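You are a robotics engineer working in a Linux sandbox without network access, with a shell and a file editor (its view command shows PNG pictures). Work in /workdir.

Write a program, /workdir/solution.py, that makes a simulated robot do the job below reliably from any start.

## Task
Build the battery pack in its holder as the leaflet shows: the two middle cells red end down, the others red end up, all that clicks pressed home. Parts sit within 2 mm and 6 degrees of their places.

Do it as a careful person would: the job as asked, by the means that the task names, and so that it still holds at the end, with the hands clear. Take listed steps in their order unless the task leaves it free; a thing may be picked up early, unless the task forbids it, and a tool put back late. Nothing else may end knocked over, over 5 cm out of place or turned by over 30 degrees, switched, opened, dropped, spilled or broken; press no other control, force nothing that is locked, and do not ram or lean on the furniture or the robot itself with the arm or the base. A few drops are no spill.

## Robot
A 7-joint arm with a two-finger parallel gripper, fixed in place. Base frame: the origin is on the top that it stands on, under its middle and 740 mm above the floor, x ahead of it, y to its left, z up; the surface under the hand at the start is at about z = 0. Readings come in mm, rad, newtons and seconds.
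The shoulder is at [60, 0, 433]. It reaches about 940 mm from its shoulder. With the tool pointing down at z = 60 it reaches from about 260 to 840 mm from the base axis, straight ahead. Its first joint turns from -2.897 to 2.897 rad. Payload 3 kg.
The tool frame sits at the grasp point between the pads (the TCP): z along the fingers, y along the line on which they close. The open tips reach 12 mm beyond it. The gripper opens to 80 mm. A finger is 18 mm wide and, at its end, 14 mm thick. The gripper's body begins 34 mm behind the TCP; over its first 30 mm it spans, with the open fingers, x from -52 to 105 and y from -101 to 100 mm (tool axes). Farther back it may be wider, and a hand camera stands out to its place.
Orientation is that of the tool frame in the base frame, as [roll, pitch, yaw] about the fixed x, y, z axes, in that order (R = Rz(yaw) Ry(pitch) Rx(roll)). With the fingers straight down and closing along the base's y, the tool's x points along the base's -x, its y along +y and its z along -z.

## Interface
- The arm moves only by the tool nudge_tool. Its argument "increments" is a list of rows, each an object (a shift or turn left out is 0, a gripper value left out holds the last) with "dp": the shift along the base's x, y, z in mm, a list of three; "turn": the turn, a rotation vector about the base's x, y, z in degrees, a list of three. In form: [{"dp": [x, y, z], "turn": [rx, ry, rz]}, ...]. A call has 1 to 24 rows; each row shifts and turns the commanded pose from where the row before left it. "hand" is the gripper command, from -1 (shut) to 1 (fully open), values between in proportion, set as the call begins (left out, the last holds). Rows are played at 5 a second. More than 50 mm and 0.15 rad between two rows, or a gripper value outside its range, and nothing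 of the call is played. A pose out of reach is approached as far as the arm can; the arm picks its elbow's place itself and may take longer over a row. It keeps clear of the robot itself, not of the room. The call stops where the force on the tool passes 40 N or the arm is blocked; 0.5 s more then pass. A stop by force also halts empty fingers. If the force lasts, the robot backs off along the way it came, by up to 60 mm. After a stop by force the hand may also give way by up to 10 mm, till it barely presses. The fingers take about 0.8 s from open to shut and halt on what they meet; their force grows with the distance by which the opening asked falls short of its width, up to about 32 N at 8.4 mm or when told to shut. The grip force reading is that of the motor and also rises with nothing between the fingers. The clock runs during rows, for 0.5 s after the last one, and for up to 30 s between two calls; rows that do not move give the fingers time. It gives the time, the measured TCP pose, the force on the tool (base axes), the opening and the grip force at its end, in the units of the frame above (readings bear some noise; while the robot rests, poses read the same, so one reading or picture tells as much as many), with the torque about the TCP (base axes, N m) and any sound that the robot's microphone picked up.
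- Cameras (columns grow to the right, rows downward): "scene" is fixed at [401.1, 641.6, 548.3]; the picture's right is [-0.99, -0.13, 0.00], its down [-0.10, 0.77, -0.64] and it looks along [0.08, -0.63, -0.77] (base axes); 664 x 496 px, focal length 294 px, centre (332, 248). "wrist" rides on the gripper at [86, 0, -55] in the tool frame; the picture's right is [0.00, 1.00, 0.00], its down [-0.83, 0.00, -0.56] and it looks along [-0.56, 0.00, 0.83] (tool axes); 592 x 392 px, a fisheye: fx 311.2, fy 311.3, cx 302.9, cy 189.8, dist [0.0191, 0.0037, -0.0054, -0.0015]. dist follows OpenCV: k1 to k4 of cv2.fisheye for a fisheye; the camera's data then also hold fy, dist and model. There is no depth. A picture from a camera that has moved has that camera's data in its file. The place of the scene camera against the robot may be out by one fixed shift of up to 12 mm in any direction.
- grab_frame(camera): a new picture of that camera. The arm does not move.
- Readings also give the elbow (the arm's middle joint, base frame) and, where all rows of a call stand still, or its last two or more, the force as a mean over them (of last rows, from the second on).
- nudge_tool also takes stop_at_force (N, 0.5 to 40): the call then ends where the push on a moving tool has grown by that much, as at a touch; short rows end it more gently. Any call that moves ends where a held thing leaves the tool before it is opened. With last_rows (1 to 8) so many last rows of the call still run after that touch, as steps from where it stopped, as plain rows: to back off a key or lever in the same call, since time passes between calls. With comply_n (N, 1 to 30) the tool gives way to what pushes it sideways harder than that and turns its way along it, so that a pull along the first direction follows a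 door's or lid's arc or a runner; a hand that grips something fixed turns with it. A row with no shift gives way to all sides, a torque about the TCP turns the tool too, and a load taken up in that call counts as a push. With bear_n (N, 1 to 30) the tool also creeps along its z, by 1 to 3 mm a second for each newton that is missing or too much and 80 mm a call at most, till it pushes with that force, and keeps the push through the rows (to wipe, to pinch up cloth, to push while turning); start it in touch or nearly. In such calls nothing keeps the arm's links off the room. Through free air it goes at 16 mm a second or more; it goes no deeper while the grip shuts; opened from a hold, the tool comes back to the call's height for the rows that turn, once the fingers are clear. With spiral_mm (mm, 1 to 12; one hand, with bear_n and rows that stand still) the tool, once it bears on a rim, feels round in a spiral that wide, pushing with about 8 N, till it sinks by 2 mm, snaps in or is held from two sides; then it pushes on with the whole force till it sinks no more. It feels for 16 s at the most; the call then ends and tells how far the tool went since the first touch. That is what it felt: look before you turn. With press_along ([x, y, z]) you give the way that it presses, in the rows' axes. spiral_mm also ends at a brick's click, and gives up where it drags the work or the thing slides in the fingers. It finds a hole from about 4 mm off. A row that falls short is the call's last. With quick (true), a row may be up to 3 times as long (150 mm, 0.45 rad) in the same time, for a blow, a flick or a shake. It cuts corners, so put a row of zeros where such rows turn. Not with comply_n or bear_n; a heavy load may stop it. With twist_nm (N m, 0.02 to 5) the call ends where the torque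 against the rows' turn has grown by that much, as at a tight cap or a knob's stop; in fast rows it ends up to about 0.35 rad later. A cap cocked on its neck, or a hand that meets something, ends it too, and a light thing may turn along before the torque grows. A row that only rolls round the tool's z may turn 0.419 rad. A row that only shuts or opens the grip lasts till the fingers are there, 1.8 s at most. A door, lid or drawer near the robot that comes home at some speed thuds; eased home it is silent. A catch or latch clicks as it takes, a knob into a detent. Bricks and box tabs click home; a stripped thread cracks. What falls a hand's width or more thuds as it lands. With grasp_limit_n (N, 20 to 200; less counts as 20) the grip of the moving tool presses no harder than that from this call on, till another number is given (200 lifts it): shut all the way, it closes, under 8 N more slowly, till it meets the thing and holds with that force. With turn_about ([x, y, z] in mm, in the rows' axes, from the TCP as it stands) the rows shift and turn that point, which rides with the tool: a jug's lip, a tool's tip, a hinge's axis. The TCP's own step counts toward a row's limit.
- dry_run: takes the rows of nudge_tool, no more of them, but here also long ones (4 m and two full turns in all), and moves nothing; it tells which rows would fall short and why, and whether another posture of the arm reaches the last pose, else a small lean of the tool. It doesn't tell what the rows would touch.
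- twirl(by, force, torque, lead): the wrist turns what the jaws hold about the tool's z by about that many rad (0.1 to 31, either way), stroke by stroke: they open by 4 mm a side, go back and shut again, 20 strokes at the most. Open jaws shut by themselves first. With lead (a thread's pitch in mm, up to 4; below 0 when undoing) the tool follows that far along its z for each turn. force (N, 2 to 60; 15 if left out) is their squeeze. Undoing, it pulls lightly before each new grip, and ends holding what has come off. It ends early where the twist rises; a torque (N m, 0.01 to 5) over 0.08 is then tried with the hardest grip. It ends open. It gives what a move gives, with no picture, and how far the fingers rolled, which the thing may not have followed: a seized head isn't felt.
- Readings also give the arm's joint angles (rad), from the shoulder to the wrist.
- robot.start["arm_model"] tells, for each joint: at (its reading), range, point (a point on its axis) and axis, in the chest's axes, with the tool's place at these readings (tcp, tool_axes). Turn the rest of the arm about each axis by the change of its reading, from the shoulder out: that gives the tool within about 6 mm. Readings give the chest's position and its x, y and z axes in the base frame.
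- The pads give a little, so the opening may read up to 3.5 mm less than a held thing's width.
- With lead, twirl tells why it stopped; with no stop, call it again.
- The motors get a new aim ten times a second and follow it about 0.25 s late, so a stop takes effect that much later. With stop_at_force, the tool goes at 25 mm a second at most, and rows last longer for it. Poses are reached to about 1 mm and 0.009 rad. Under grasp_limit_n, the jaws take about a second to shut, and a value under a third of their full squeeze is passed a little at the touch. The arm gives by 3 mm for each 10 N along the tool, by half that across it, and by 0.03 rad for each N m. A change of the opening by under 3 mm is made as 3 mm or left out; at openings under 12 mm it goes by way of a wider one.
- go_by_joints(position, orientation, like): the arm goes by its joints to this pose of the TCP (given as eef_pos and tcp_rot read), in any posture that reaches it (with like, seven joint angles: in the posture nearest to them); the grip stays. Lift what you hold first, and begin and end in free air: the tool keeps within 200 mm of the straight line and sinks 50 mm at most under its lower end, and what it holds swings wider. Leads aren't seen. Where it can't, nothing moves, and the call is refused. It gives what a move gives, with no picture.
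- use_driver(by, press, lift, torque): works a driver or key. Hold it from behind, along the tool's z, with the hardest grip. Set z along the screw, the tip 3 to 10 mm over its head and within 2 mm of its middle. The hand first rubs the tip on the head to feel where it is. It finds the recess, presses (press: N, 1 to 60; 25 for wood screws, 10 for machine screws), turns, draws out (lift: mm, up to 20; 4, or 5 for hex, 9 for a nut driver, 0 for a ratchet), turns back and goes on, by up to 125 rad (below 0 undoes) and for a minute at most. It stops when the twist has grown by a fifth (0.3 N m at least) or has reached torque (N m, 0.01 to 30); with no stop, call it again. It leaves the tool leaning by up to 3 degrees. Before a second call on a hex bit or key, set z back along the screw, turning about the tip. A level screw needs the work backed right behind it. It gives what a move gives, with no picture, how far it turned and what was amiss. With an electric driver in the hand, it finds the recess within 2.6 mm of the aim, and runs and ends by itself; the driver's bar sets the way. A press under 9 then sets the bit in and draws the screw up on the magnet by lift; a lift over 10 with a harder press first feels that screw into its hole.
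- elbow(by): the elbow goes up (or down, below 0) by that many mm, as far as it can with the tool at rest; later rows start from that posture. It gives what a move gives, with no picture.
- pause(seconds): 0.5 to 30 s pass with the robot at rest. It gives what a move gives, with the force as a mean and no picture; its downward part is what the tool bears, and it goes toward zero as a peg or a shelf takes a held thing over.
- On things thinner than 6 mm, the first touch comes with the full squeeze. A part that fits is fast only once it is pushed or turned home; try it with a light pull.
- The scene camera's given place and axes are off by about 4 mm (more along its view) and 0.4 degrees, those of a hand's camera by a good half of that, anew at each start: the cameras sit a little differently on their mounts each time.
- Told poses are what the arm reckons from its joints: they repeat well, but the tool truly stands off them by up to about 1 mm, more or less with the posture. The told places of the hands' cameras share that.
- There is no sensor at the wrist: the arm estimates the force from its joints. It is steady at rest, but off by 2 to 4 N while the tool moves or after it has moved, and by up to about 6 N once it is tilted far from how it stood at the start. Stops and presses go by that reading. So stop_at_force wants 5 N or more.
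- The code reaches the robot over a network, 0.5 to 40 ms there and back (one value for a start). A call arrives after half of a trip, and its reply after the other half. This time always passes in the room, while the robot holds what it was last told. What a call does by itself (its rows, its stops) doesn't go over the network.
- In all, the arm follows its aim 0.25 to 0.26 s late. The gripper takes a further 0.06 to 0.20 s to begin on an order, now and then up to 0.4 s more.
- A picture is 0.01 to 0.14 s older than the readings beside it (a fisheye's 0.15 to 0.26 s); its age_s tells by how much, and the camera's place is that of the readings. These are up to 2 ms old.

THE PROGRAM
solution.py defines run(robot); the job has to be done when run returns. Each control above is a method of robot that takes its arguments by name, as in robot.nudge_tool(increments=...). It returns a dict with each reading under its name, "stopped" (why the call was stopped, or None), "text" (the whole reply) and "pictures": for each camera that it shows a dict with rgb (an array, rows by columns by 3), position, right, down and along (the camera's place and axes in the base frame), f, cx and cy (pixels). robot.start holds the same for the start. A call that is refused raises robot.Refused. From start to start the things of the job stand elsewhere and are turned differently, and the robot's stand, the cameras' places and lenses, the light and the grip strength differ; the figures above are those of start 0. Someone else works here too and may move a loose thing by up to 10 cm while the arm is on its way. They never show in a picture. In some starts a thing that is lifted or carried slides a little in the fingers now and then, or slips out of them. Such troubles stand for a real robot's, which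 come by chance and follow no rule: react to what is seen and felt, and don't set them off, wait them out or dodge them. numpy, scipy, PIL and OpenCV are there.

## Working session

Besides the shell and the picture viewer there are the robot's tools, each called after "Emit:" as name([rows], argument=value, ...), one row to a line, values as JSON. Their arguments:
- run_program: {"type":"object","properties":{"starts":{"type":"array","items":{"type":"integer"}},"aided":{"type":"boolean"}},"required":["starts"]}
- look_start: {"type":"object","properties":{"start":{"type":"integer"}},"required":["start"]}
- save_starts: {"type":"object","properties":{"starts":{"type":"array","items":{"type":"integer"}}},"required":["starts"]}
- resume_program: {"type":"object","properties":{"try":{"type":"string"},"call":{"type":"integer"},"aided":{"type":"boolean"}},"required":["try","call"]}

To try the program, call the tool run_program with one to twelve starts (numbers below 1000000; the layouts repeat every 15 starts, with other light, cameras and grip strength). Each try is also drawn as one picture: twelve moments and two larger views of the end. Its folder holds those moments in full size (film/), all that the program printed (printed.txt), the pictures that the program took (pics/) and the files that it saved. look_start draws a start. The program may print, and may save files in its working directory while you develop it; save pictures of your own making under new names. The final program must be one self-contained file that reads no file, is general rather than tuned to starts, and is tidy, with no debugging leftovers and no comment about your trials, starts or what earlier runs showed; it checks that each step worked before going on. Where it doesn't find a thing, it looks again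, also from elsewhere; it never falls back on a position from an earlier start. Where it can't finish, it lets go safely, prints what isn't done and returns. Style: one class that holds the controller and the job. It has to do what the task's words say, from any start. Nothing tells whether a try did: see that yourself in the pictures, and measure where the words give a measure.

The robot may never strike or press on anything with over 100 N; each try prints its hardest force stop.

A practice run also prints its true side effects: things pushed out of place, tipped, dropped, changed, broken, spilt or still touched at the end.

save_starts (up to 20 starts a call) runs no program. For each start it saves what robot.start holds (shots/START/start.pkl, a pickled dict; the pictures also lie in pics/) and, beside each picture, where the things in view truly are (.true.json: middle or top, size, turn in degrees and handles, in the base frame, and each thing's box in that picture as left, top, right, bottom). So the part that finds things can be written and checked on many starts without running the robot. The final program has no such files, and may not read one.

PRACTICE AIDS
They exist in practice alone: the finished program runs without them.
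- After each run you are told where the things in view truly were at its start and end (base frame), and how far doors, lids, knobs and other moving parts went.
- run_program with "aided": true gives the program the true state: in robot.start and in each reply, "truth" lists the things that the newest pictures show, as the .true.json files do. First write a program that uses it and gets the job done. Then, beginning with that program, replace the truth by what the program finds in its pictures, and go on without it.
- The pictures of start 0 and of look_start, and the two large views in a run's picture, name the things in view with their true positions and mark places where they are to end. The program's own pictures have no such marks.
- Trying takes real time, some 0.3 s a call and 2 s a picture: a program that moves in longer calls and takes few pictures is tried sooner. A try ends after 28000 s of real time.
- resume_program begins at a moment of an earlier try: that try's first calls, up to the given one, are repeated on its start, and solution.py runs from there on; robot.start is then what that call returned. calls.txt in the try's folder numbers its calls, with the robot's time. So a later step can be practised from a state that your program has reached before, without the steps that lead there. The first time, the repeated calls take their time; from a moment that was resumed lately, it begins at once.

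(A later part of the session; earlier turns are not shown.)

```bash
cd /workdir; sed -n 331,640p src/60_builder.py
```

```text
    def plan_shift(self, thing, upward=0, keep_off=(), ignore=()):
        """A grasp and a free place to put the thing down, turned a quarter towards upward (+1 or -1) if it can be."""
        G, widths, swings, merit = (np.repeat(a, 2, 0) for a in pinches(thing.name, thing.T, self.bench))
        tilts = -swings % 90 - np.resize([0, 90], len(G))
        tools = np.array([pose(tool_turn(0, tilt)) for tilt in np.arange(-90, 90, 7.5)])[np.int32(tilts / 7.5 + 12)]
        lying = tools @ inv(G)
        tools[:, :3, 3] = -(lying @ np.r_[thing.shape.middle, 1])[:, :3] * [1, 1, 0]
        tools[:, 2, 3] = self.bench - bottom(thing.shape, lying)
        stable = (abs(lying[:, 2, :3] @ np.array([R[2] for R in RESTS[thing.name]]).T) > .99).any(1)
        good = (stable | (is_round(thing.shape) and len(RESTS[thing.name]) > 1)) & (abs(tilts) < 55)
        drop = np.maximum(self.bench + 1.1 - bottom(hand_shape(0, 0, 4), tools), 0)
        tools[:, 2, 3] += drop
        good &= drop < (6 if len(RESTS[thing.name]) == 2 else .1)
        now = np.round(thing.T[2, 2]) if thing.name != "fuse" else 0
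        gain = np.round(lying[:, 2, 2] - now) * upward
        good &= (gain > 0) | (lying[:, 2, :3] @ thing.T[2, :3] > .6)
        for rows in np.flatnonzero(good & (gain > 0)), np.flatnonzero(good & (gain == 0)):
            tried = set()
            for row, gap, _ in self.usable(thing, G[rows], widths[rows], (merit - abs(tilts) / 150 - drop / 10)[rows], ignore):
                k = rows[row]
                if tilts[k] not in tried:
                    tried.add(tilts[k])
                    again = gain[k] > 0 and abs(lying[k, 2, 2]) < .5
                    place = self.free_place(thing, tools[k], G[k], widths[k], keep_off, again)
                    if place is not None:
                        return SimpleNamespace(G=G[k], width=widths[k], gap=gap, place=place)

    def free_place(self, thing, tool, G, width, keep_off, again):
        """Where on the bench a thing can be put down, with the tool standing like this to it, and taken up again."""
        spots = apply(self.holder.T, grid(np.arange(-420, 421, 20), np.arange(-160, 201, 20), [0])) * [1, 1, 0]
        spots = spots[abs(norm(spots, axis=1) - 560) < 150]
        points = self.obstacles(self.holder.T[:3, 3], thing, reach=2000)
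        free = cKDTree(points[points[:, 2] < 120, :2]).query(spots[:, :2])[0] - norm(thing.shape.high - thing.shape.low) / 2
        cost = -np.minimum(free, 90) + norm(spots - thing.T[:3, 3], axis=1) / 25 + abs(norm(spots, axis=1) - 540) / 12
        for other in keep_off:
            cost += np.maximum(200 - norm(spots - other.T[:3, 3], axis=1), 0)
        for spot in spots[np.argsort(cost)][free[np.argsort(cost)] > 22][:80]:
            radial = np.degrees(np.arctan2(spot[1], spot[0] - 60))
            poses = np.array([pose(turn(Z, radial + side + yaw), spot) @ tool for yaw in (0, 20, -20, 40, -40)
                              for side in (90, -90)])
            room = self.hand_room(poses, np.full(10, width), np.full(10, 6), points[norm(points - spot, axis=1) < 330])
            good = room > min(5, 2 * (bottom(hand_shape(0, 0, 4), tool) - self.bench) - .1)
            if good.any():
                q, reached = self.reach(poses)
                good &= reached
                good &= good.reshape(5, 2).all(1).repeat(2) | (not again)
                if good.any():
                    return poses[np.argmax(good - np.arange(10) // 2 / 10 - abs(q[:, 6] - self.q[6]) / 100)] @ inv(G)

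    def in_the_way(self, thing, plan):
        """The loose things that leave the hand no room for a plan."""
        poses, both = np.array([thing.T, plan.place]) @ plan.G, np.ones(2)
        return [other for other in self.loose(thing)
                if self.hand_room(poses, plan.width * both, plan.gap * both, apply(other.T, other.shape.skin)).min() < 1]

    # ------------------------------------------------------------ handling

    def pick(self, thing, plan):
        """Takes a thing up with a planned grasp, after a last look at it."""
        soft = thing.name in SOFT
        self.grip(max(plan.width + 2 * plan.gap, 14))
        self.travel(thing.T @ plan.G @ pose(p=-Z * BACK))
        view, others = self.look(), self.scenery(thing)
        T = fit(thing.shape, thing.T, [view], others, thing.T, [1.5, 1.5, .2, .1, .1, 2], (5, 3, 2))
        if quality(thing.shape, T, [backdrop(view, others)], others) < .7 * LEAST.get(thing.name, .4):
            raise RuntimeError(f"the {thing.name} is no longer where it was")
        thing.T, grasp = T, T @ plan.G
        free = (self.slide(grasp @ pose(p=-Z * 30), 80) and self.slide(grasp @ pose(p=-Z * 5), 25, stop_at_force=7)
                and self.slide(grasp, 8, stop_at_force=6))
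        if not free and norm(grasp[:3, 3] - self.tcp[:3, 3]) > 2.5:
            self.back_off()
            raise RuntimeError(f"the fingers met something on the way to the {thing.name}")
        self.grip((plan.width - 3) * soft)
        if not -4 - soft < self.opening - plan.width < 2 or self.opening < 1:
            self.grip(plan.width + 2 * plan.gap)
            self.back_off()
            raise RuntimeError(f"the fingers missed the {thing.name}")
        thing.in_hand, thing.width, thing.origin, self.held = inv(self.tcp) @ T, self.opening, T, thing
        thing.in_hand[1, 3] = inv(plan.G)[1, 3]
        self.slide(shifted(self.aim, Z * 25), 50)

    def back_off(self, by=40):
        self.slide(self.aim @ pose(p=-Z * by), 80)

    def let_go(self, gap=5):
        thing, self.held = self.held, None
        self.grip(max(self.opening + 2 * gap + 1 + 3 * (thing.name in SOFT), 14))

    def check_hold(self, view):
        """Measures how the held thing sits between the fingers: as it was, or slid down and swung between the pads."""
        thing, others, pads = self.held, self.scenery(self.held), self.tcp[:3, 1]
        axes, pivot = np.c_[unit(np.cross(pads, Z)), pads, Z], apply(inv(thing.in_hand), 5 * Z)
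        still = fit(thing.shape, thing.T, [view], others, thing.T, [.5, 1, .1, .3, .3, .5], (4, 2), view.T[:3, :3])
        slid = fit(thing.shape, thing.T, [view], others, thing.T, [.6, .4, 3.5, .5, 4, 1], (28, 12, 5, 2), axes, pivot)
        support = [edge_support(thing.shape, T, [view], others) for T in (still, slid)]
        self.note("hold", thing, still, slid, support, view)
        thing.T = slid if support[1] > support[0] + .08 else still
        thing.in_hand = inv(self.tcp) @ thing.T

    def put_down(self, place):
        """Sets the held thing down."""
        thing = self.held
        self.travel(shifted(place, Z * 30) @ inv(thing.in_hand))
        self.check_hold(self.look())
        goal = place @ inv(thing.in_hand)
        if self.slide(shifted(goal, Z * 5), 25, stop_at_force=7):
            self.slide(shifted(goal, -Z * 2), 5, stop_at_force=5)
        self.let_go()
        self.back_off()

    def line_up(self, task, seat):
        """Measures the held part and what it goes onto in one picture; gives the tool's pose at the seat."""
        view = self.look()
        self.check_hold(view)
        bases = [thing for thing in self.known() if thing.name in task.bases]
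        moves = [fit(base.shape, base.T, [view], self.scenery(base), base.T, [1, 1, .2, .1, .1, .5], (8, 4, 2))
                 @ inv(base.T) @ seat for base in bases]
        seen = pose(Rotation.from_matrix([T[:3, :3] for T in moves]).mean().as_matrix(), np.mean(moves, 0)[:3, 3])
        self.note("base", bases, seat, seen, view)
        return seen @ inv(self.held.in_hand)

    def sink(self, task, goal):
        """Lowers the held part into its seat, feeling for the way where it meets a rim; tells whether it went in."""
        depth = goal[2, 3] + task.early + min(task.entry / 2, 3)
        self.slide(shifted(goal, Z * (task.early or -3)), 6, stop_at_force=8)
        self.note("sunk", goal)
        if self.tcp[2, 3] > depth:
            self.call("nudge_tool", increments=[{"dp": [0, 0, 0]}] * 3, bear_n=10, spiral_mm=3, press_along=[0, 0, -1])
            self.aim = self.tcp
            self.note("spiral", goal)
        return self.tcp[2, 3] < depth

    def insert(self, task, seat):
        """Brings the held part over its seat, lines it up by sight, sets it in and lets go."""
        thing = self.held
        for _ in range(3):
            self.travel(shifted(seat, Z * (task.entry + 25)) @ inv(thing.in_hand))
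            lags = [self.tcp - self.aim]
            for above, speed in (6, 25), (3, 15):
                goal = self.line_up(task, seat)
                self.slide(shifted(goal, Z * (task.entry + above)), speed, stop_at_force=7)
                lags.append(self.tcp - self.aim)
            if self.sink(task, shifted(goal, -np.mean(lags, 0)[:3, 3] * [.8, .8, 0])):
                self.let_go(3)
                self.back_off(BACK)
                thing.T = seat
                return
            self.slide(shifted(goal, Z * (task.entry + 22)), 40)
        raise RuntimeError(f"the {thing.name} would not go in")

    def press(self, thing, seat, force):
        """Pushes a part down with the shut fingertips; gives how far above its seat it ends."""
        own = apply(seat, thing.shape.skin)
        rest = self.obstacles(seat[:3, 3], thing)
        spots = apply(seat, grid(np.arange(-36, 37, 2), [0], [0]))
        poses = np.array([pose(self.holder.T[:3, :3] @ tool_turn(yaw), spot) for spot in spots for yaw in (0, 180, 90, -90)])
        for P in poses:
            P[2, 3] = own[(abs(apply(inv(P), own)[:, :2]) < [7, 11]).all(1), 2].max(initial=0) + 12.3
        q, good = self.reach(poses)
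        good &= clearance(hand_shape(0, 0), poses + pose(np.zeros((3, 3)), Z * .8) * [[1], [1], [1], [0]], rest) > 0
        cost = norm((poses - seat)[:, :2, 3], axis=1) + abs(q[:, 6] - self.q[6]) / 3 + 1e3 * ~good
        cost += 2 * (abs(poses[:, :3, 1] @ seat[:3, 1]) < .5) + 1e3 * (poses[:, 2, 3] < 13)
        if cost.min() > 1e3:
            raise RuntimeError(f"the fingertips can't get at the {thing.name}")
        goal = poses[cost.argmin()]
        proud = max((thing.T - seat)[2, 3], 0)
        self.grip(0)
        self.travel(shifted(goal, Z * (proud + 25)))
        self.slide(shifted(goal, Z * (proud + 4)), 25, stop_at_force=7)
        self.slide(shifted(goal, -Z * 18), 6, stop_at_force=force)
        left = self.tcp[2, 3] - goal[2, 3]
        self.note("pressed", goal)
        self.slide(shifted(goal, Z * (proud + 30)), 60)
        self.grip(50)
        return left

    # ------------------------------------------------------------ the job

    def shift(self, thing, upward=0, keep_off=()):
        """Puts a thing down at a free place, turned towards upward, or else moves one that is in its way."""
        plan = self.plan_shift(thing, upward, keep_off)
        if plan:
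            self.pick(thing, plan)
            self.put_down(plan.place)
        elif len(keep_off) > 2 or not self.make_way(thing, self.plan_shift(thing, upward, keep_off, self.loose()), keep_off):
            raise RuntimeError(f"no way was found to take the {thing.name}")

    def make_way(self, thing, plan, keep_off=()):
        """Moves a thing that is in the way of a plan; tells whether there was one."""
        blockers = self.in_the_way(thing, plan) if plan else []
        if blockers:
            blocker = max(blockers, key=lambda other: apply(other.T, other.shape.skin)[:, 2].max())
            self.locate(blocker)
            self.shift(blocker, 0, [thing, *(keep_off or [self.holder])])
        return bool(blockers)

    def uncover(self):
        """Takes flat parts off whatever they lie on."""
        for thing in [thing for thing in self.things if thing.name in LEANING]:
            for _ in range(3):
                if thing.T is None or bottom(thing.shape, thing.T) > 4 or any(
                        clearance(thing.shape, [thing.T, shifted(thing.T, -Z * 8)], apply(T, shape.skin)).min() < 4
                        for shape, T in self.scenery(thing)):
                    self.locate(thing)
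                    self.shift(thing, 0, [self.holder])

    def nearest_seat(self, thing, task):
        """The one of a step's seats that a part is turned most like, and how far it is beside, above and turned from it."""
        seats = [self.holder.T @ task.seat @ pose(turn(Z, yaw)) for yaw in task.yaws]
        seat = min(seats, key=lambda seat: angle(seat, thing.T))
        off = apply(thing.T, thing.shape.middle) - apply(seat, thing.shape.middle)
        lean = np.degrees(np.arccos(min(seat[:3, 2] @ thing.T[:3, 2], 1)))
        return seat, norm(off[:2]), off[2], lean if is_round(thing.shape) else angle(seat, thing.T)

    def inspect(self, thing):
        """Measures a part that should be in its seat, from two sides."""
        shape, others = thing.shape, self.scenery(thing)
        views = self.look_twice(apply(thing.T, shape.middle) + Z * .4 * (shape.high - shape.low)[2])
        T = fit(shape, thing.T, views, others, thing.T, [1, 1, 2, 1.5, 1.5, 1.5], (10, 5, 2))
        score = quality(shape, T, [backdrop(view, others) for view in views], others)
        self.note("inspect", thing, T, score)
        if score > .8 * LEAST.get(thing.name, .4):
            thing.T = T
        else:
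            self.locate(thing)

    def settle(self, thing, task):
        """Whether a part is home, after pressing it if it clicks or stands proud."""
        seat, beside, above, turned = self.nearest_seat(thing, task)
        if beside > 2.5 or turned > 6 or above > max(task.early + 2, .7 * task.entry):
            return False
        if task.snaps or above > 1.2:
            if self.press(thing, seat, 28 if task.snaps else 15) > 1.2:
                self.inspect(thing)
                return False
        thing.T, thing.loose = seat, False
        return True

    def choose(self, task):
        """The part for a step: a lost one first, else the one that is nearest to going in."""
        def cost(thing):
            if thing.T is None:
                return -1e4
            beside = self.nearest_seat(thing, task)[1]
            return abs(norm(thing.T[:3, 3]) - 540) - 500 * thing.T[2, 2] * task.seat[2, 2] - 2000 * (beside < 80)
        return min([thing for thing in self.named(task.name) if thing.loose], key=cost)

    def do(self, task):
        """Carries out a step of the leaflet."""
        for _ in range(8):
            thing = self.choose(task)
            self.locate(thing)
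            if self.settle(thing, task):
                return
            plan = self.plan_insertion(thing, task)
            if plan:
                self.pick(thing, plan)
                self.insert(task, plan.place)
                self.inspect(thing)
                if self.settle(thing, task):
                    return
            elif not self.make_way(thing, self.plan_insertion(thing, task, self.loose())):
                self.shift(thing, task.seat[2, 2])
        raise RuntimeError(f"the {task.name} is not in its place")

    def recover(self):
        """Puts back what is held and lifts the hand clear."""
        try:
            if self.held:
                self.put_down(self.held.origin)
        except RuntimeError:
            if self.held:
                self.let_go()
        self.slide(shifted(self.aim, Z * max(150 - self.aim[2, 3], 0)), 80)

    def persist(self, action, *arguments):
        """Tries something till it works; where it keeps failing, the bench is looked over anew."""
        for attempt in range(8):
            try:
                if attempt in (3, 6) and self.holder.T is not None:
                    self.survey()
                return action(*arguments)
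            except RuntimeError as trouble:
                failure = trouble
                self.recover()
        raise failure

    def build(self, first=0, last=99):
        """The whole job."""
        left = STEPS[first:last]
        try:
            if not first:
                for action in self.find_holder, self.survey, self.uncover:
                    self.persist(action)
            while left:
                self.persist(self.do, left[0])
                left.pop(0)
            print("The pack is built.")
        except (RuntimeError, self.robot.Refused) as trouble:
            self.recover()
            print(f"Stopped, as {trouble}. Not done: {', '.join(task.name for task in left)}.")
        self.slide(shifted(self.aim, Z * max(250 - self.aim[2, 3], 0)))


def run(robot):
    PackBuilder(robot).build()
```

```bash
cd /workdir; cat dev/tail.py dev/make.py dev/lib.py dev/pic.py dev/ed.py dev/calls.py dev/hold.py
```

```text
# ================= development only
import pickle, time, traceback, base64, zlib
np.set_printoptions(precision=2, suppress=True, linewidth=200)
NM={'dust cap':'cap','pack foot':'foot','lower cell spacer':'lower spacer','lithium cell':'cell','upper cell spacer':'upper spacer','protection board':'board','red fuse':'fuse','charge indicator':'indicator','pack sleeve':'sleeve','pack lid':'lid'}
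import builtins,sys
LOG=open('log.txt','w',1)
def print(*a,**k):
    builtins.print(*a,file=LOG)
    if str(a[0]).startswith(('Stopped','The pack','END','  !! do')): SHORT.append(' '.join(map(str,a))[:110].replace('  !! do ',''))
SHORT=[]
class Spy:
    def __init__(s, robot): s.r=robot; s.start=robot.start; s.Refused=robot.Refused; s.n=CFG.get('call',0); s.b=None; s.pics=[]; s.truth=[]; s.calls=[]; s.wait=0
    def __getattr__(s, name):
        def f(**k):
            t=time.time(); s.n+=1
            try: d=getattr(s.r,name)(**k)
            except s.Refused as e: print('     ',s.n,name,'REFUSED',e,np.array(k.get('position',0)),np.array(k.get('like',0)),'from',s.b.q); raise
            pass; s.wait+=time.time()-t
            if 'truth' in d: s.truth=d['truth']
            rec={a:b for a,b in d.items() if a not in('pictures','truth')}; s.calls.append((s.n,name,k,rec))
            if name=='grab_frame':
                P=dict(d['pictures'][k['camera']]); P['rgb']=cv2.imencode('.png',P['rgb'])[1]
                s.pics.append(dict(n=s.n,pic=P,p=s.b.tcp[:3,3],R=s.b.tcp[:3,:3],w=s.b.opening,truth=d.get('truth'),state=state(s.b)))
                return d
            extra=d['text'].split('\n'); extra=[l for l in extra if l.split(':')[0] not in d and not l.startswith(('stopped','joints')) or l.startswith('heard')]
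            if (d['stopped'] and 'changed by' not in d['stopped']) or (extra and name!='grab_frame') or s.b.verbose: print('     ',s.n,name,{a:b for a,b in k.items() if a not in('increments','position','like','orientation')},np.array(d['eef_pos']),'F',np.array(d['ft_force']),'w',d['gripper_width'],(d['stopped'] or '')[:40],' | '.join(extra))
            return d
        return f
def state(b):
    return dict(aim=b.aim,mount=b.mount,bench=b.bench,held=[i for i,t in enumerate(b.things) if t is b.held],
                things=[{k:v for k,v in vars(t).items() if k not in('shape','views')} for t in b.things],
                **{k:getattr(b,k) for k in KEEP if hasattr(b,k)})
KEEP=('done','green')
def restore(b,S):
    for t,d in zip(b.things,S['things']): vars(t).update(d)
    b.mount,b.bench=S['mount'],S['bench']; b.aim=S.get('aim',b.aim); b.held=b.things[S['held'][0]] if S['held'] else None
    for k in KEEP:
        if k in S: setattr(b,k,S[k])
def show(b,t):
    if t.T is None: return t.name+' missing'
    c=apply(t.T,t.shape.middle); s='%s c=%s up=%s yaw %.1f'%(t.name,c.round(1),t.T[2,:3].round(2),np.degrees(np.arctan2(t.T[1,0],t.T[0,0])))
    tr=[u for u in b.robot.truth if NM.get(u['name'],u['name'])==t.name]
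    if tr: u=min(tr,key=lambda u:norm(c-u['centre'])); s+=' truth d=%s yaw %s tilt %s'%((c-u['centre']).round(1),u['yaw'],u['tilt'])
    return s
def wrap(name,after=None,verbose=False):
    old=getattr(PackBuilder,name)
    def f(b,*a,**k):
        t0=time.time(); n0=b.robot.n; w0=b.robot.wait; b.states[n0,name]=pickle.dumps(state(b)); v=b.verbose; b.verbose=v or verbose
        if name=='do': print('=== do',STEPS.index(a[0]) if False else [s is a[0] for s in STEPS].index(True),a[0].name,'call',n0,'t %.0f'%b.reply['time_s'])
        try: r=old(b,*a,**k)
        except RuntimeError as e: print('  !!',name,e); raise
        finally: b.verbose=v
        if after and after(b,r,*a): print('  %s@%d'%(name,n0),after(b,r,*a),'[%.0fs]'%dt if (dt:=time.time()-t0-(b.robot.wait-w0))>4 else '')
        return r
    setattr(PackBuilder,name,f)
def plan_text(b,r,t,*a):
    if not r: return None
    P=t.T@r.G; s='w %.0f gap %.0f tcp(part) %s tilt %.0f cam %+.0f'%(r.width,r.gap,r.G[:3,3].round(1),np.degrees(np.arccos(-P[2,2])),np.degrees(np.arcsin(P[2,0])))
    return s+' -> %s up %s'%(r.place[:3,3].round(),r.place[2,:3].round())
def hand_text(T): return '%s %s'%(T[:3,3].round(1),np.degrees(rotvec(T[:3,:3])).round(1))
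wrap('find_holder',lambda b,r:'%s mount %s leaflet %s'%(show(b,b.holder),hand_text(b.mount),(inv(b.holder.T)@b.leaflet.T)[:3,3].round()))
wrap('survey',lambda b,r,*a:'missing %s'%[t.name for t in b.things if t.T is None])
wrap('search',lambda b,r,t:show(b,t))
wrap('locate',lambda b,r,t:show(b,t))
wrap('plan_insertion',plan_text); wrap('plan_shift',plan_text)
wrap('pick',lambda b,r,t,p:'w %.1f off %s'%(b.opening,hand_text(t.in_hand@p.G)))
def delta(b,t,T,R):
    c=apply(t.T,t.shape.middle); return '%s %s'%((R.T@(apply(T,t.shape.middle)-c)).round(1),np.degrees(R.T@rotvec(T[:3,:3]@t.T[:3,:3].T)).round(1))
def note(b,what,*a):
    H=inv(b.holder.T)
    if what=='hold':
        t,still,slid,sup,view=a; R=b.tcp[:3,:3]; c=apply(t.T,t.shape.middle)
        tr=[u for u in b.robot.truth if NM.get(u['name'],u['name'])==t.name]
        tr=(R.T@(min(tr,key=lambda u:norm(c-u['centre']))['centre']-c)).round(1) if tr else ''
        print('    hold@%d still %.2f %s | slid %.2f %s | true'%(b.robot.n,sup[0],delta(b,t,still,R),sup[1],delta(b,t,slid,R)),tr,'SLID' if sup[1]>sup[0]+.08 else '')
    elif what=='base':
        bases,seat,seen,view=a; print('    base',(H[:3,:3]@(seen-seat)[:3,3]).round(1),'%.1f'%np.degrees(rotvec(seen[:3,:3]@seat[:3,:3].T))[2])
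    elif what=='inspect':
        t,T,q=a; print('    inspect@%d q %.2f'%(b.robot.n,q),delta(b,t,T,b.holder.T[:3,:3]),show(b,t).partition('truth')[2])
    else: print('   ',what+'@%d'%b.robot.n,(H[:3,:3]@(b.tcp-a[0])[:3,3]).round(1),'F',np.array(b.reply['ft_force']))
PackBuilder.note=note
wrap('put_down',lambda b,r,*a:''); wrap('insert',lambda b,r,*a:'',CFG.get('verbose',False)); wrap('do')
def run(robot):
    spy=Spy(robot); b=PackBuilder(spy); spy.b=b; b.verbose=False; b.states={}; t0=time.time()
    try:
        if 'state' in CFG: restore(b,pickle.loads(base64.b64decode(CFG['state'])))
        exec(CFG.get('code','b.build()'),globals(),dict(b=b))
    except Exception: traceback.print_exc(-2,file=sys.stdout); traceback.print_exc(file=LOG)
    b.states[spy.n,'end']=pickle.dumps(state(b))
    pickle.dump(dict(pics=spy.pics,states=b.states,calls=spy.calls,end=state(b),start={k:v for k,v in robot.start.items() if k!='pictures'}),open('log.pkl','wb'))
    print('END calls',spy.n,'real %.0f wait %.0f sim %.0f'%(time.time()-t0,spy.wait,b.reply['time_s']))
    builtins.print(' | '.join(SHORT[-8:]))
"""make.py [final] | [code=...] [verbose=1] [from=RUN:CALL:METHOD]"""
import glob,sys,pickle,base64
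src=''.join(open(f).read() for f in sorted(glob.glob('/workdir/src/*.py')))
if sys.argv[1:]!=['final']:
    cfg=dict(a.split('=',1) for a in sys.argv[1:])
    if 'code' in cfg and cfg['code'].endswith('.py'): cfg['code']=open(cfg['code']).read()
    if 'from' in cfg:
        r,n,m=cfg.pop('from').split(':'); cfg['call']=int(n)
        L=pickle.load(open(glob.glob(f'/workdir/runs/{r}*/log.pkl')[0],'rb')); cfg['state']=base64.b64encode(pickle.dumps(L['end']) if m=='end' else L['states'][int(n),m]).decode()
    src+='\nCFG=%r\n'%cfg+open('/workdir/dev/tail.py').read()
open('/workdir/solution.py','w').write(src); compile(src,'s','exec')
import sys,time,glob,pickle; sys.path.insert(0,'/workdir/dev')
from mont import *
for f in sorted(glob.glob('/workdir/src/[0-8]*.py')): exec(compile(open(f).read(),f,'exec'))
np.set_printoptions(precision=2,suppress=True,linewidth=200)
NM={'pack foot':'foot','lower cell spacer':'lower spacer','lithium cell':'cell','upper cell spacer':'upper spacer','wide bus plate':'wide bus plate','narrow bus plate':'narrow bus plate','insulating plate':'insulating plate','protection board':'board','red fuse':'fuse','charge indicator':'indicator','pack sleeve':'sleeve','pack lid':'lid'}
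HOLD={0:(551,197,180),1:(502,57,0),3:(548,197,180),6:(402,55,0),8:(433,-280,-45),13:(424,-280,-45),5:(525,-253,135)}
def flat(x,y,yaw,z=0): return pose(turn(Z,yaw),[x,y,z])
def mkview(l,mount=np.eye(4)): return make_view(l['pic'],mount,(hand_shape(round(l['w']),round(l['w'])),pose(l['R'],l['p'])))
def draw(view,shape,T,z=200,r=None,others=[],label=None,pad=6):
    e=model_edges(shape,T,view,others); c=project(view,apply(T,shape.middle)); r=r or int(shape.radius*311/norm(apply(T,shape.middle)-view.T[:3,3]))+pad
    k=z/(2*r)
    im=cv2.warpAffine(view.rgb.astype('uint8'),np.array([[k,0,-k*(c[0]-r)],[0,k,-k*(c[1]-r)]]),(int(z),int(z)),flags=cv2.INTER_CUBIC); im=(255*(im/255.)**.7).astype('uint8')
    for p,pl in zip(e.pixel,e.plain): cv2.circle(im,tuple(((p-c+r)*k*16).astype(int)),6,(255,255,0) if pl else (255,0,255),-1,cv2.LINE_AA,4)
    if label: cv2.putText(im,label,(2,12),0,.42,(255,255,255),1,cv2.LINE_AA)
    return im
def overlay(view,things):
    im=(255*(view.rgb/255.)**.7).astype('uint8')
    for sh,T in things:
        e=model_edges(sh,T,view,[])
        for p in e.pixel[~e.plain]: cv2.circle(im,tuple((p*16).astype(int)),4,(255,0,255),-1,cv2.LINE_AA,4)
    return im
def load(run): return pickle.load(open(glob.glob(f'/workdir/runs/{run}*/log.pkl')[0],'rb'))
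def getview(l,mount=None):
    l=dict(l); l['pic']=dict(l['pic']); l['pic']['rgb']=cv2.imdecode(l['pic']['rgb'],1)
    return mkview(l,l['state']['mount'] if mount is None else mount)
def pic(L,n): return [l for l in L['pics'] if l['n']==n][0]
def things_of(S): return [(SHAPES[t['name']],t['T']) for t in S['things'] if t['T'] is not None]
def crop(view,things,box=(190,130,420,350),k=3,gamma=.6):
    x0,y0,x1,y1=box
    im=cv2.resize(view.rgb[y0:y1,x0:x1].astype('uint8'),None,fx=k,fy=k,interpolation=cv2.INTER_CUBIC); im=(255*(im/255.)**gamma).astype('uint8')
    for i,(sh,T) in enumerate(things):
        if sh.radius>130: continue
        e=model_edges(sh,T,view,things[:i]+things[i+1:])
        for p,pl in zip(e.pixel,e.plain): cv2.circle(im,tuple((((p-[x0,y0]+.5)*k-.5)*16).astype(int)),8,(255,255,0) if pl else (255,0,255),-1,cv2.LINE_AA,4)
    return im
def save(ims,path='/tmp/a.png',cols=2):
    ims=list(ims)+[ims[0]*0]*(-len(ims)%cols)
    cv2.imwrite(path,np.vstack([np.hstack(ims[i:i+cols]) for i in range(0,len(ims),cols)])[...,::-1])
"""pic.py RUN n[r] ... [box=x0,y0,x1,y1] [k=3] [cols=2]   (r = raw)"""
exec(open('/workdir/dev/lib.py').read())
L=load(sys.argv[1]); o=dict(a.split('=') for a in sys.argv[2:] if '=' in a); ims=[]
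for a in sys.argv[2:]:
    if '=' in a: continue
    l=pic(L,int(a.rstrip('r'))); v=getview(l)
    im=crop(v,[] if a[-1]=='r' else things_of(l['state']),eval(o.get('box','190,130,420,350')),float(o.get('k',3)),float(o.get('g',.6)))
    cv2.putText(im,a,(3,14),0,.5,(255,255,255),1,cv2.LINE_AA); ims.append(im)
if ims: save(ims,cols=int(o.get('cols',min(2,len(ims)))))
else: print([l['n'] for l in L['pics']])
import glob,re
def sub(old,new,count=1):
    hits=[f for f in glob.glob('/workdir/src/*.py') if old in open(f).read()]
    assert len(hits)==1,(old,hits)
    s=open(hits[0]).read(); assert count==0 or s.count(old)==count,(old,s.count(old)); open(hits[0],'w').write(s.replace(old,new))
def redef(name,new):
    """replace a whole def (function or method)"""
    for f in glob.glob('/workdir/src/*.py'):
        s=open(f).read(); m=re.search(r'^( *)def %s\(.*\n(?:(?:\1 +.*)?\n)*'%name,s,re.M)
        if m and len(m.group(1))==len(new.lstrip('\n'))-len(new.lstrip('\n').lstrip(' ')) or (m and not new.strip()):
            tail=len(m.group(0))-len(m.group(0).rstrip('\n'))
            open(f,'w').write(s[:m.start()]+(new.strip('\n')+'\n'*tail if new.strip() else '')+s[m.end():]); return
    raise SystemExit('no def '+name)
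import pickle,sys,numpy as np
from scipy.spatial.transform import Rotation as Ro
np.set_printoptions(precision=2,suppress=True,linewidth=200,floatmode='fixed')
L=pickle.load(open(sys.argv[1]+'/log.pkl','rb')); a,b=int(sys.argv[2]),int(sys.argv[3])
cmd=None
for n,name,k,r in L['calls']:
    if name=='grab_frame': continue
    p=np.array(r['eef_pos']); R=Ro.from_euler('xyz',r['tcp_rot'])
    if name=='go_by_joints': cmd=np.array(k['position']); cR=Ro.from_euler('xyz',k['orientation']); d=0*cmd
    elif name=='nudge_tool' and cmd is not None:
        d=sum(np.array(x.get('dp',[0,0,0])) for x in k['increments']); cmd=cmd+d
        for x in k['increments']: cR=Ro.from_rotvec(np.radians(x.get('turn',[0,0,0])))*cR
    else: d=np.zeros(3)
    if a<=n<=b: print(n,name[:5],len(k.get('increments',[])),'d',d,'p',p,'p-cmd',p-cmd,np.degrees((R*cR.inv()).as_rotvec()),'F',np.array(r['ft_force']),'t',r['time_s'],'S' if r['stopped'] else '')
"""hold.py RUN n... : refit of the held thing"""
exec(open('/workdir/dev/lib.py').read())
ims=[]
for a in sys.argv[1:]:
    r,n=a.split(':'); L=load(r); l=pic(L,int(n)); v=getview(l); S=l['state']; t=S['things'][S['held'][0]]; sh=SHAPES[t['name']]
    T0=t['T']; others=[(SHAPES[u['name']],u['T']) for u in S['things'] if u is not t and u['T'] is not None]
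    T=fit(sh,T0,[v],others,T0,[3,1,3,.5,4,1],(28,12,5,2),l['R'])
    print(a,l['R'].T@(apply(T,sh.middle)-apply(T0,sh.middle)),np.degrees(l['R'].T@rotvec(T[:3,:3]@T0[:3,:3].T)),quality(sh,T,[backdrop(v,others)],others))
    c=project(v,apply(T,sh.middle)).astype(int); x0,y0=np.clip(c-90,0,[412,212])
    ims.append(crop(v,[(sh,T)],(x0,y0,x0+180,y0+180),2.2))
save(ims,cols=min(len(ims),4))
```

```bash
cd /workdir; for s in 0 1; do echo "#### $s"; cut -c1-200 runs/020_start$s/log.txt | grep -v "^    base\|^    hold\|^    sunk" | tail -45; done
```

```text
#### 0
    inspect@515 q 0.72 [0.8 1.  0.3] [-0.2 -1.  -0. ]  d=[0.3 0.6 0.4] yaw -106.0 tilt 0
=== do 8 upper spacer call 515 t 700
  locate@515 upper spacer c=[131.3 316.9   6.4] up=[ 0. -0.  1.] yaw -93.0 truth d=[ 0.3 -0.1 -0.6] yaw -93.0 tilt 0 
  plan_insertion@524 w 50 gap 6 tcp(part) [-0.   0.  15.4] tilt 0 cam -0 -> [550. 195.  72.] up [ 0. -0.  1.] 
  pick@524 w 49.7 off [-0.1 -0.1  0.4] [-0.2  0.2 -0.1] 
    inspect@553 q 0.75 [ 0.3  0.6 -0.9] [1.1 0.1 0.4]  d=[ 0.1 -0.  -0.3] yaw -180.0 tilt 0
=== do 9 wide bus plate call 553 t 758
  locate@553 wide bus plate c=[573.2 368.4   7.8] up=[ 0. -0.  1.] yaw -78.1 truth d=[ 0.2 -0.6 -0.2] yaw -78.0 tilt 0 
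  plan_insertion@559 w 8 gap 6 tcp(part) [-0. -0. 17.] tilt 0 cam -0 -> [561. 195.  83.] up [-0.  0.  1.] 
  pick@559 w 7.0 off [ 0.   0.  -0.2] [0.1 0.1 0.1] 
    inspect@585 q 0.85 [0.5 0.9 0.2] [ 2.4 -0.8  0.1]  d=[ 0.9  1.  -0.3] yaw 0.0 tilt 0
=== do 10 narrow bus plate call 585 t 800
  locate@585 narrow bus plate c=[487.7 105.6   8.1] up=[0. 0. 1.] yaw -76.5 truth d=[-0.3 -0.4  0.1] yaw 104.0 tilt 0 
  plan_insertion@592 w 8 gap 6 tcp(part) [ 0. -0. 17.] tilt 0 cam -0 -> [528. 195.  83.] up [ 0. -0.  1.] 
  pick@592 w 7.0 off [0.3 0.  0.2] [0.1 0.1 0.1] 
    inspect@618 q 0.80 [-0.1  0.4  1.7] [ 0.7 -1.6 -0.1]  d=[ 0.3 -0.  -0.3] yaw 0.0 tilt 0
    pressed@622 [-0.7 -0.  -0.4] F [ 0.3 -1.3  0.1]
=== do 11 insulating plate call 624 t 854
  locate@624 insulating plate c=[813.9 276.7  17.7] up=[ 0. -0.  1.] yaw 174.2 truth d=[-0.1 -0.3 -0.3] yaw 174.0 tilt 0 
  !! do no way was found to take the insulating plate
=== do 11 insulating plate call 632 t 865
  locate@632 insulating plate c=[813.9 276.8  17.4] up=[ 0. -0.  1.] yaw 174.2 truth d=[-0.1 -0.2 -0.6] yaw 174.0 tilt 0 
  !! do no way was found to take the insulating plate
=== do 11 insulating plate call 639 t 874
  locate@639 insulating plate c=[813.7 276.6  17.5] up=[-0. -0.  1.] yaw 174.3 truth d=[-0.3 -0.4 -0.5] yaw 174.0 tilt 0 
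  !! do no way was found to take the insulating plate
  survey@646 missing [] [4s]
=== do 11 insulating plate call 672 t 911
  locate@672 insulating plate c=[813.8 276.8  17.7] up=[-0.  0.  1.] yaw 174.0 truth d=[-0.2 -0.2 -0.3] yaw 174.0 tilt 0 
  !! do no way was found to take the insulating plate
=== do 11 insulating plate call 681 t 926
  locate@681 insulating plate c=[813.5 276.7  17.7] up=[-0.  0.  1.] yaw 174.1 truth d=[-0.5 -0.3 -0.3] yaw 174.0 tilt 0 
  !! do no way was found to take the insulating plate
=== do 11 insulating plate call 688 t 934
  locate@688 insulating plate c=[813.9 276.5  17.6] up=[-0. -0.  1.] yaw 174.2 truth d=[-0.1 -0.5 -0.4] yaw 174.0 tilt 0 
  !! do no way was found to take the insulating plate
  survey@695 missing [] 
=== do 11 insulating plate call 721 t 971
  locate@721 insulating plate c=[813.4 276.7  17.5] up=[-0.  0.  1.] yaw 174.2 truth d=[-0.6 -0.3 -0.5] yaw 174.0 tilt 0 
  !! do no way was found to take the insulating plate
=== do 11 insulating plate call 730 t 986
  locate@730 insulating plate c=[813.7 276.8  17.3] up=[-0.  0.  1.] yaw 174.2 truth d=[-0.3 -0.2 -0.7] yaw 174.0 tilt 0 
  !! do no way was found to take the insulating plate
Stopped, as no way was found to take the insulating plate. Not done: insulating plate, board, fuse, indicator, sleeve, lid, cap.
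END calls 739 real 889 wait 603 sim 996
#### 1
  locate@638 upper spacer c=[876.4 122.6   6.3] up=[-0. -0.  1.] yaw -13.7 truth d=[-0.6  0.6 -0.7] yaw -14.0 tilt 0 
  plan_shift@645 w 50 gap 6 tcp(part) [-4.6  0.  18. ] tilt 22 cam -22 -> [ 619. -105.   -0.] up [-0.  0.  1.] 
  pick@645 w 49.9 off [-0.2  0.  -0.5] [ 0.1 -0.1  0.1] 
  locate@664 upper spacer c=[ 618.7 -106.6    6.5] up=[-0. -0.  1.] yaw 80.5 truth d=[-0.3  0.4 -0.5] yaw 80.0 tilt 0 [10s]
  plan_insertion@671 w 50 gap 6 tcp(part) [-0.   0.  15.4] tilt 0 cam +0 -> [499.  55.  72.] up [-0. -0.  1.] 
  pick@671 w 49.7 off [ 0.1  0.1 -0.3] [ 0.2  0.  -0.2] 
    inspect@697 q 0.75 [-0.8 -0.3 -0.8] [ 0.7  0.2 -0.1]  d=[ 0.3  0.8 -0.5] yaw 0.0 tilt 0
=== do 9 wide bus plate call 697 t 932
  locate@697 wide bus plate c=[ 511.4 -115.7    7.9] up=[-0.  0.  1.] yaw 22.8 truth d=[-0.6  0.3 -0.1] yaw -157.0 tilt 0 
  plan_insertion@704 w 8 gap 6 tcp(part) [-0.  0. 17.] tilt 0 cam +0 -> [488.  55.  83.] up [-0. -0.  1.] 
  pick@704 w 6.8 off [ 0.6 -0.   0.3] [-0.1 -0.1  0.1] 
    inspect@730 q 0.80 [-0.4 -0.5  0.9] [1.8 4.1 0.9]  d=[ 0.5 -0.2 -0.4] yaw -179.0 tilt 0
=== do 10 narrow bus plate call 730 t 973
  locate@730 narrow bus plate c=[796.8 -27.2   7.1] up=[-0.  0.  1.] yaw 130.8 truth d=[-0.2  0.8 -0.9] yaw -49.0 tilt 0 
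  plan_insertion@737 w 8 gap 6 tcp(part) [ 0. -0. 17.] tilt 0 cam -0 -> [521.  55.  83.] up [0. 0. 1.] 
  pick@737 w 6.8 off [ 0.2 -0.  -0. ] [-0.2 -0.1  0.1] 
    inspect@763 q 0.65 [-1.2  0.2  0.7] [0.9 0.7 1.3]  d=[ 1.1 -0.1 -0.4] yaw 0.0 tilt 0
=== do 11 insulating plate call 763 t 1014
  locate@763 insulating plate c=[224.3  -3.5  17.8] up=[-0.  0.  1.] yaw -0.9 truth d=[-0.7 -0.5 -0.2] yaw -1.0 tilt 0 
  !! do no way was found to take the insulating plate
=== do 11 insulating plate call 770 t 1028
  locate@770 insulating plate c=[224.5  -3.3  17.9] up=[-0. -0.  1.] yaw -0.9 truth d=[-0.5 -0.3 -0.1] yaw -1.0 tilt 0 
  !! do no way was found to take the insulating plate
=== do 11 insulating plate call 778 t 1038
  locate@778 insulating plate c=[224.3  -3.2  18. ] up=[-0. -0.  1.] yaw -1.0 truth d=[-0.7 -0.2  0. ] yaw -1.0 tilt 0 
  !! do no way was found to take the insulating plate
  survey@786 missing [] 
=== do 11 insulating plate call 813 t 1076
  locate@813 insulating plate c=[224.1  -3.3  17.9] up=[-0. -0.  1.] yaw -1.1 truth d=[-0.9 -0.3 -0.1] yaw -1.0 tilt 0 
  !! do no way was found to take the insulating plate
=== do 11 insulating plate call 823 t 1094
  locate@823 insulating plate c=[223.9  -3.3  17.7] up=[-0.  0.  1.] yaw -1.0 truth d=[-1.1 -0.3 -0.3] yaw -1.0 tilt 0 
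  !! do no way was found to take the insulating plate
=== do 11 insulating plate call 831 t 1103
  locate@831 insulating plate c=[223.9  -3.1  17.8] up=[-0.  0.  1.] yaw -1.1 truth d=[-1.1 -0.1 -0.2] yaw -1.0 tilt 0 
  !! do no way was found to take the insulating plate
  survey@839 missing [] [4s]
=== do 11 insulating plate call 866 t 1142
  locate@866 insulating plate c=[224.3  -3.2  17.7] up=[-0. -0.  1.] yaw -1.0 truth d=[-0.7 -0.2 -0.3] yaw -1.0 tilt 0 
  !! do no way was found to take the insulating plate
=== do 11 insulating plate call 876 t 1160
  locate@876 insulating plate c=[224.3  -3.3  17.8] up=[-0. -0.  1.] yaw -0.9 truth d=[-0.7 -0.3 -0.2] yaw -1.0 tilt 0 
  !! do no way was found to take the insulating plate
Stopped, as no way was found to take the insulating plate. Not done: insulating plate, board, fuse, indicator, sleeve, lid, cap.
END calls 886 real 1028 wait 712 sim 1172
```

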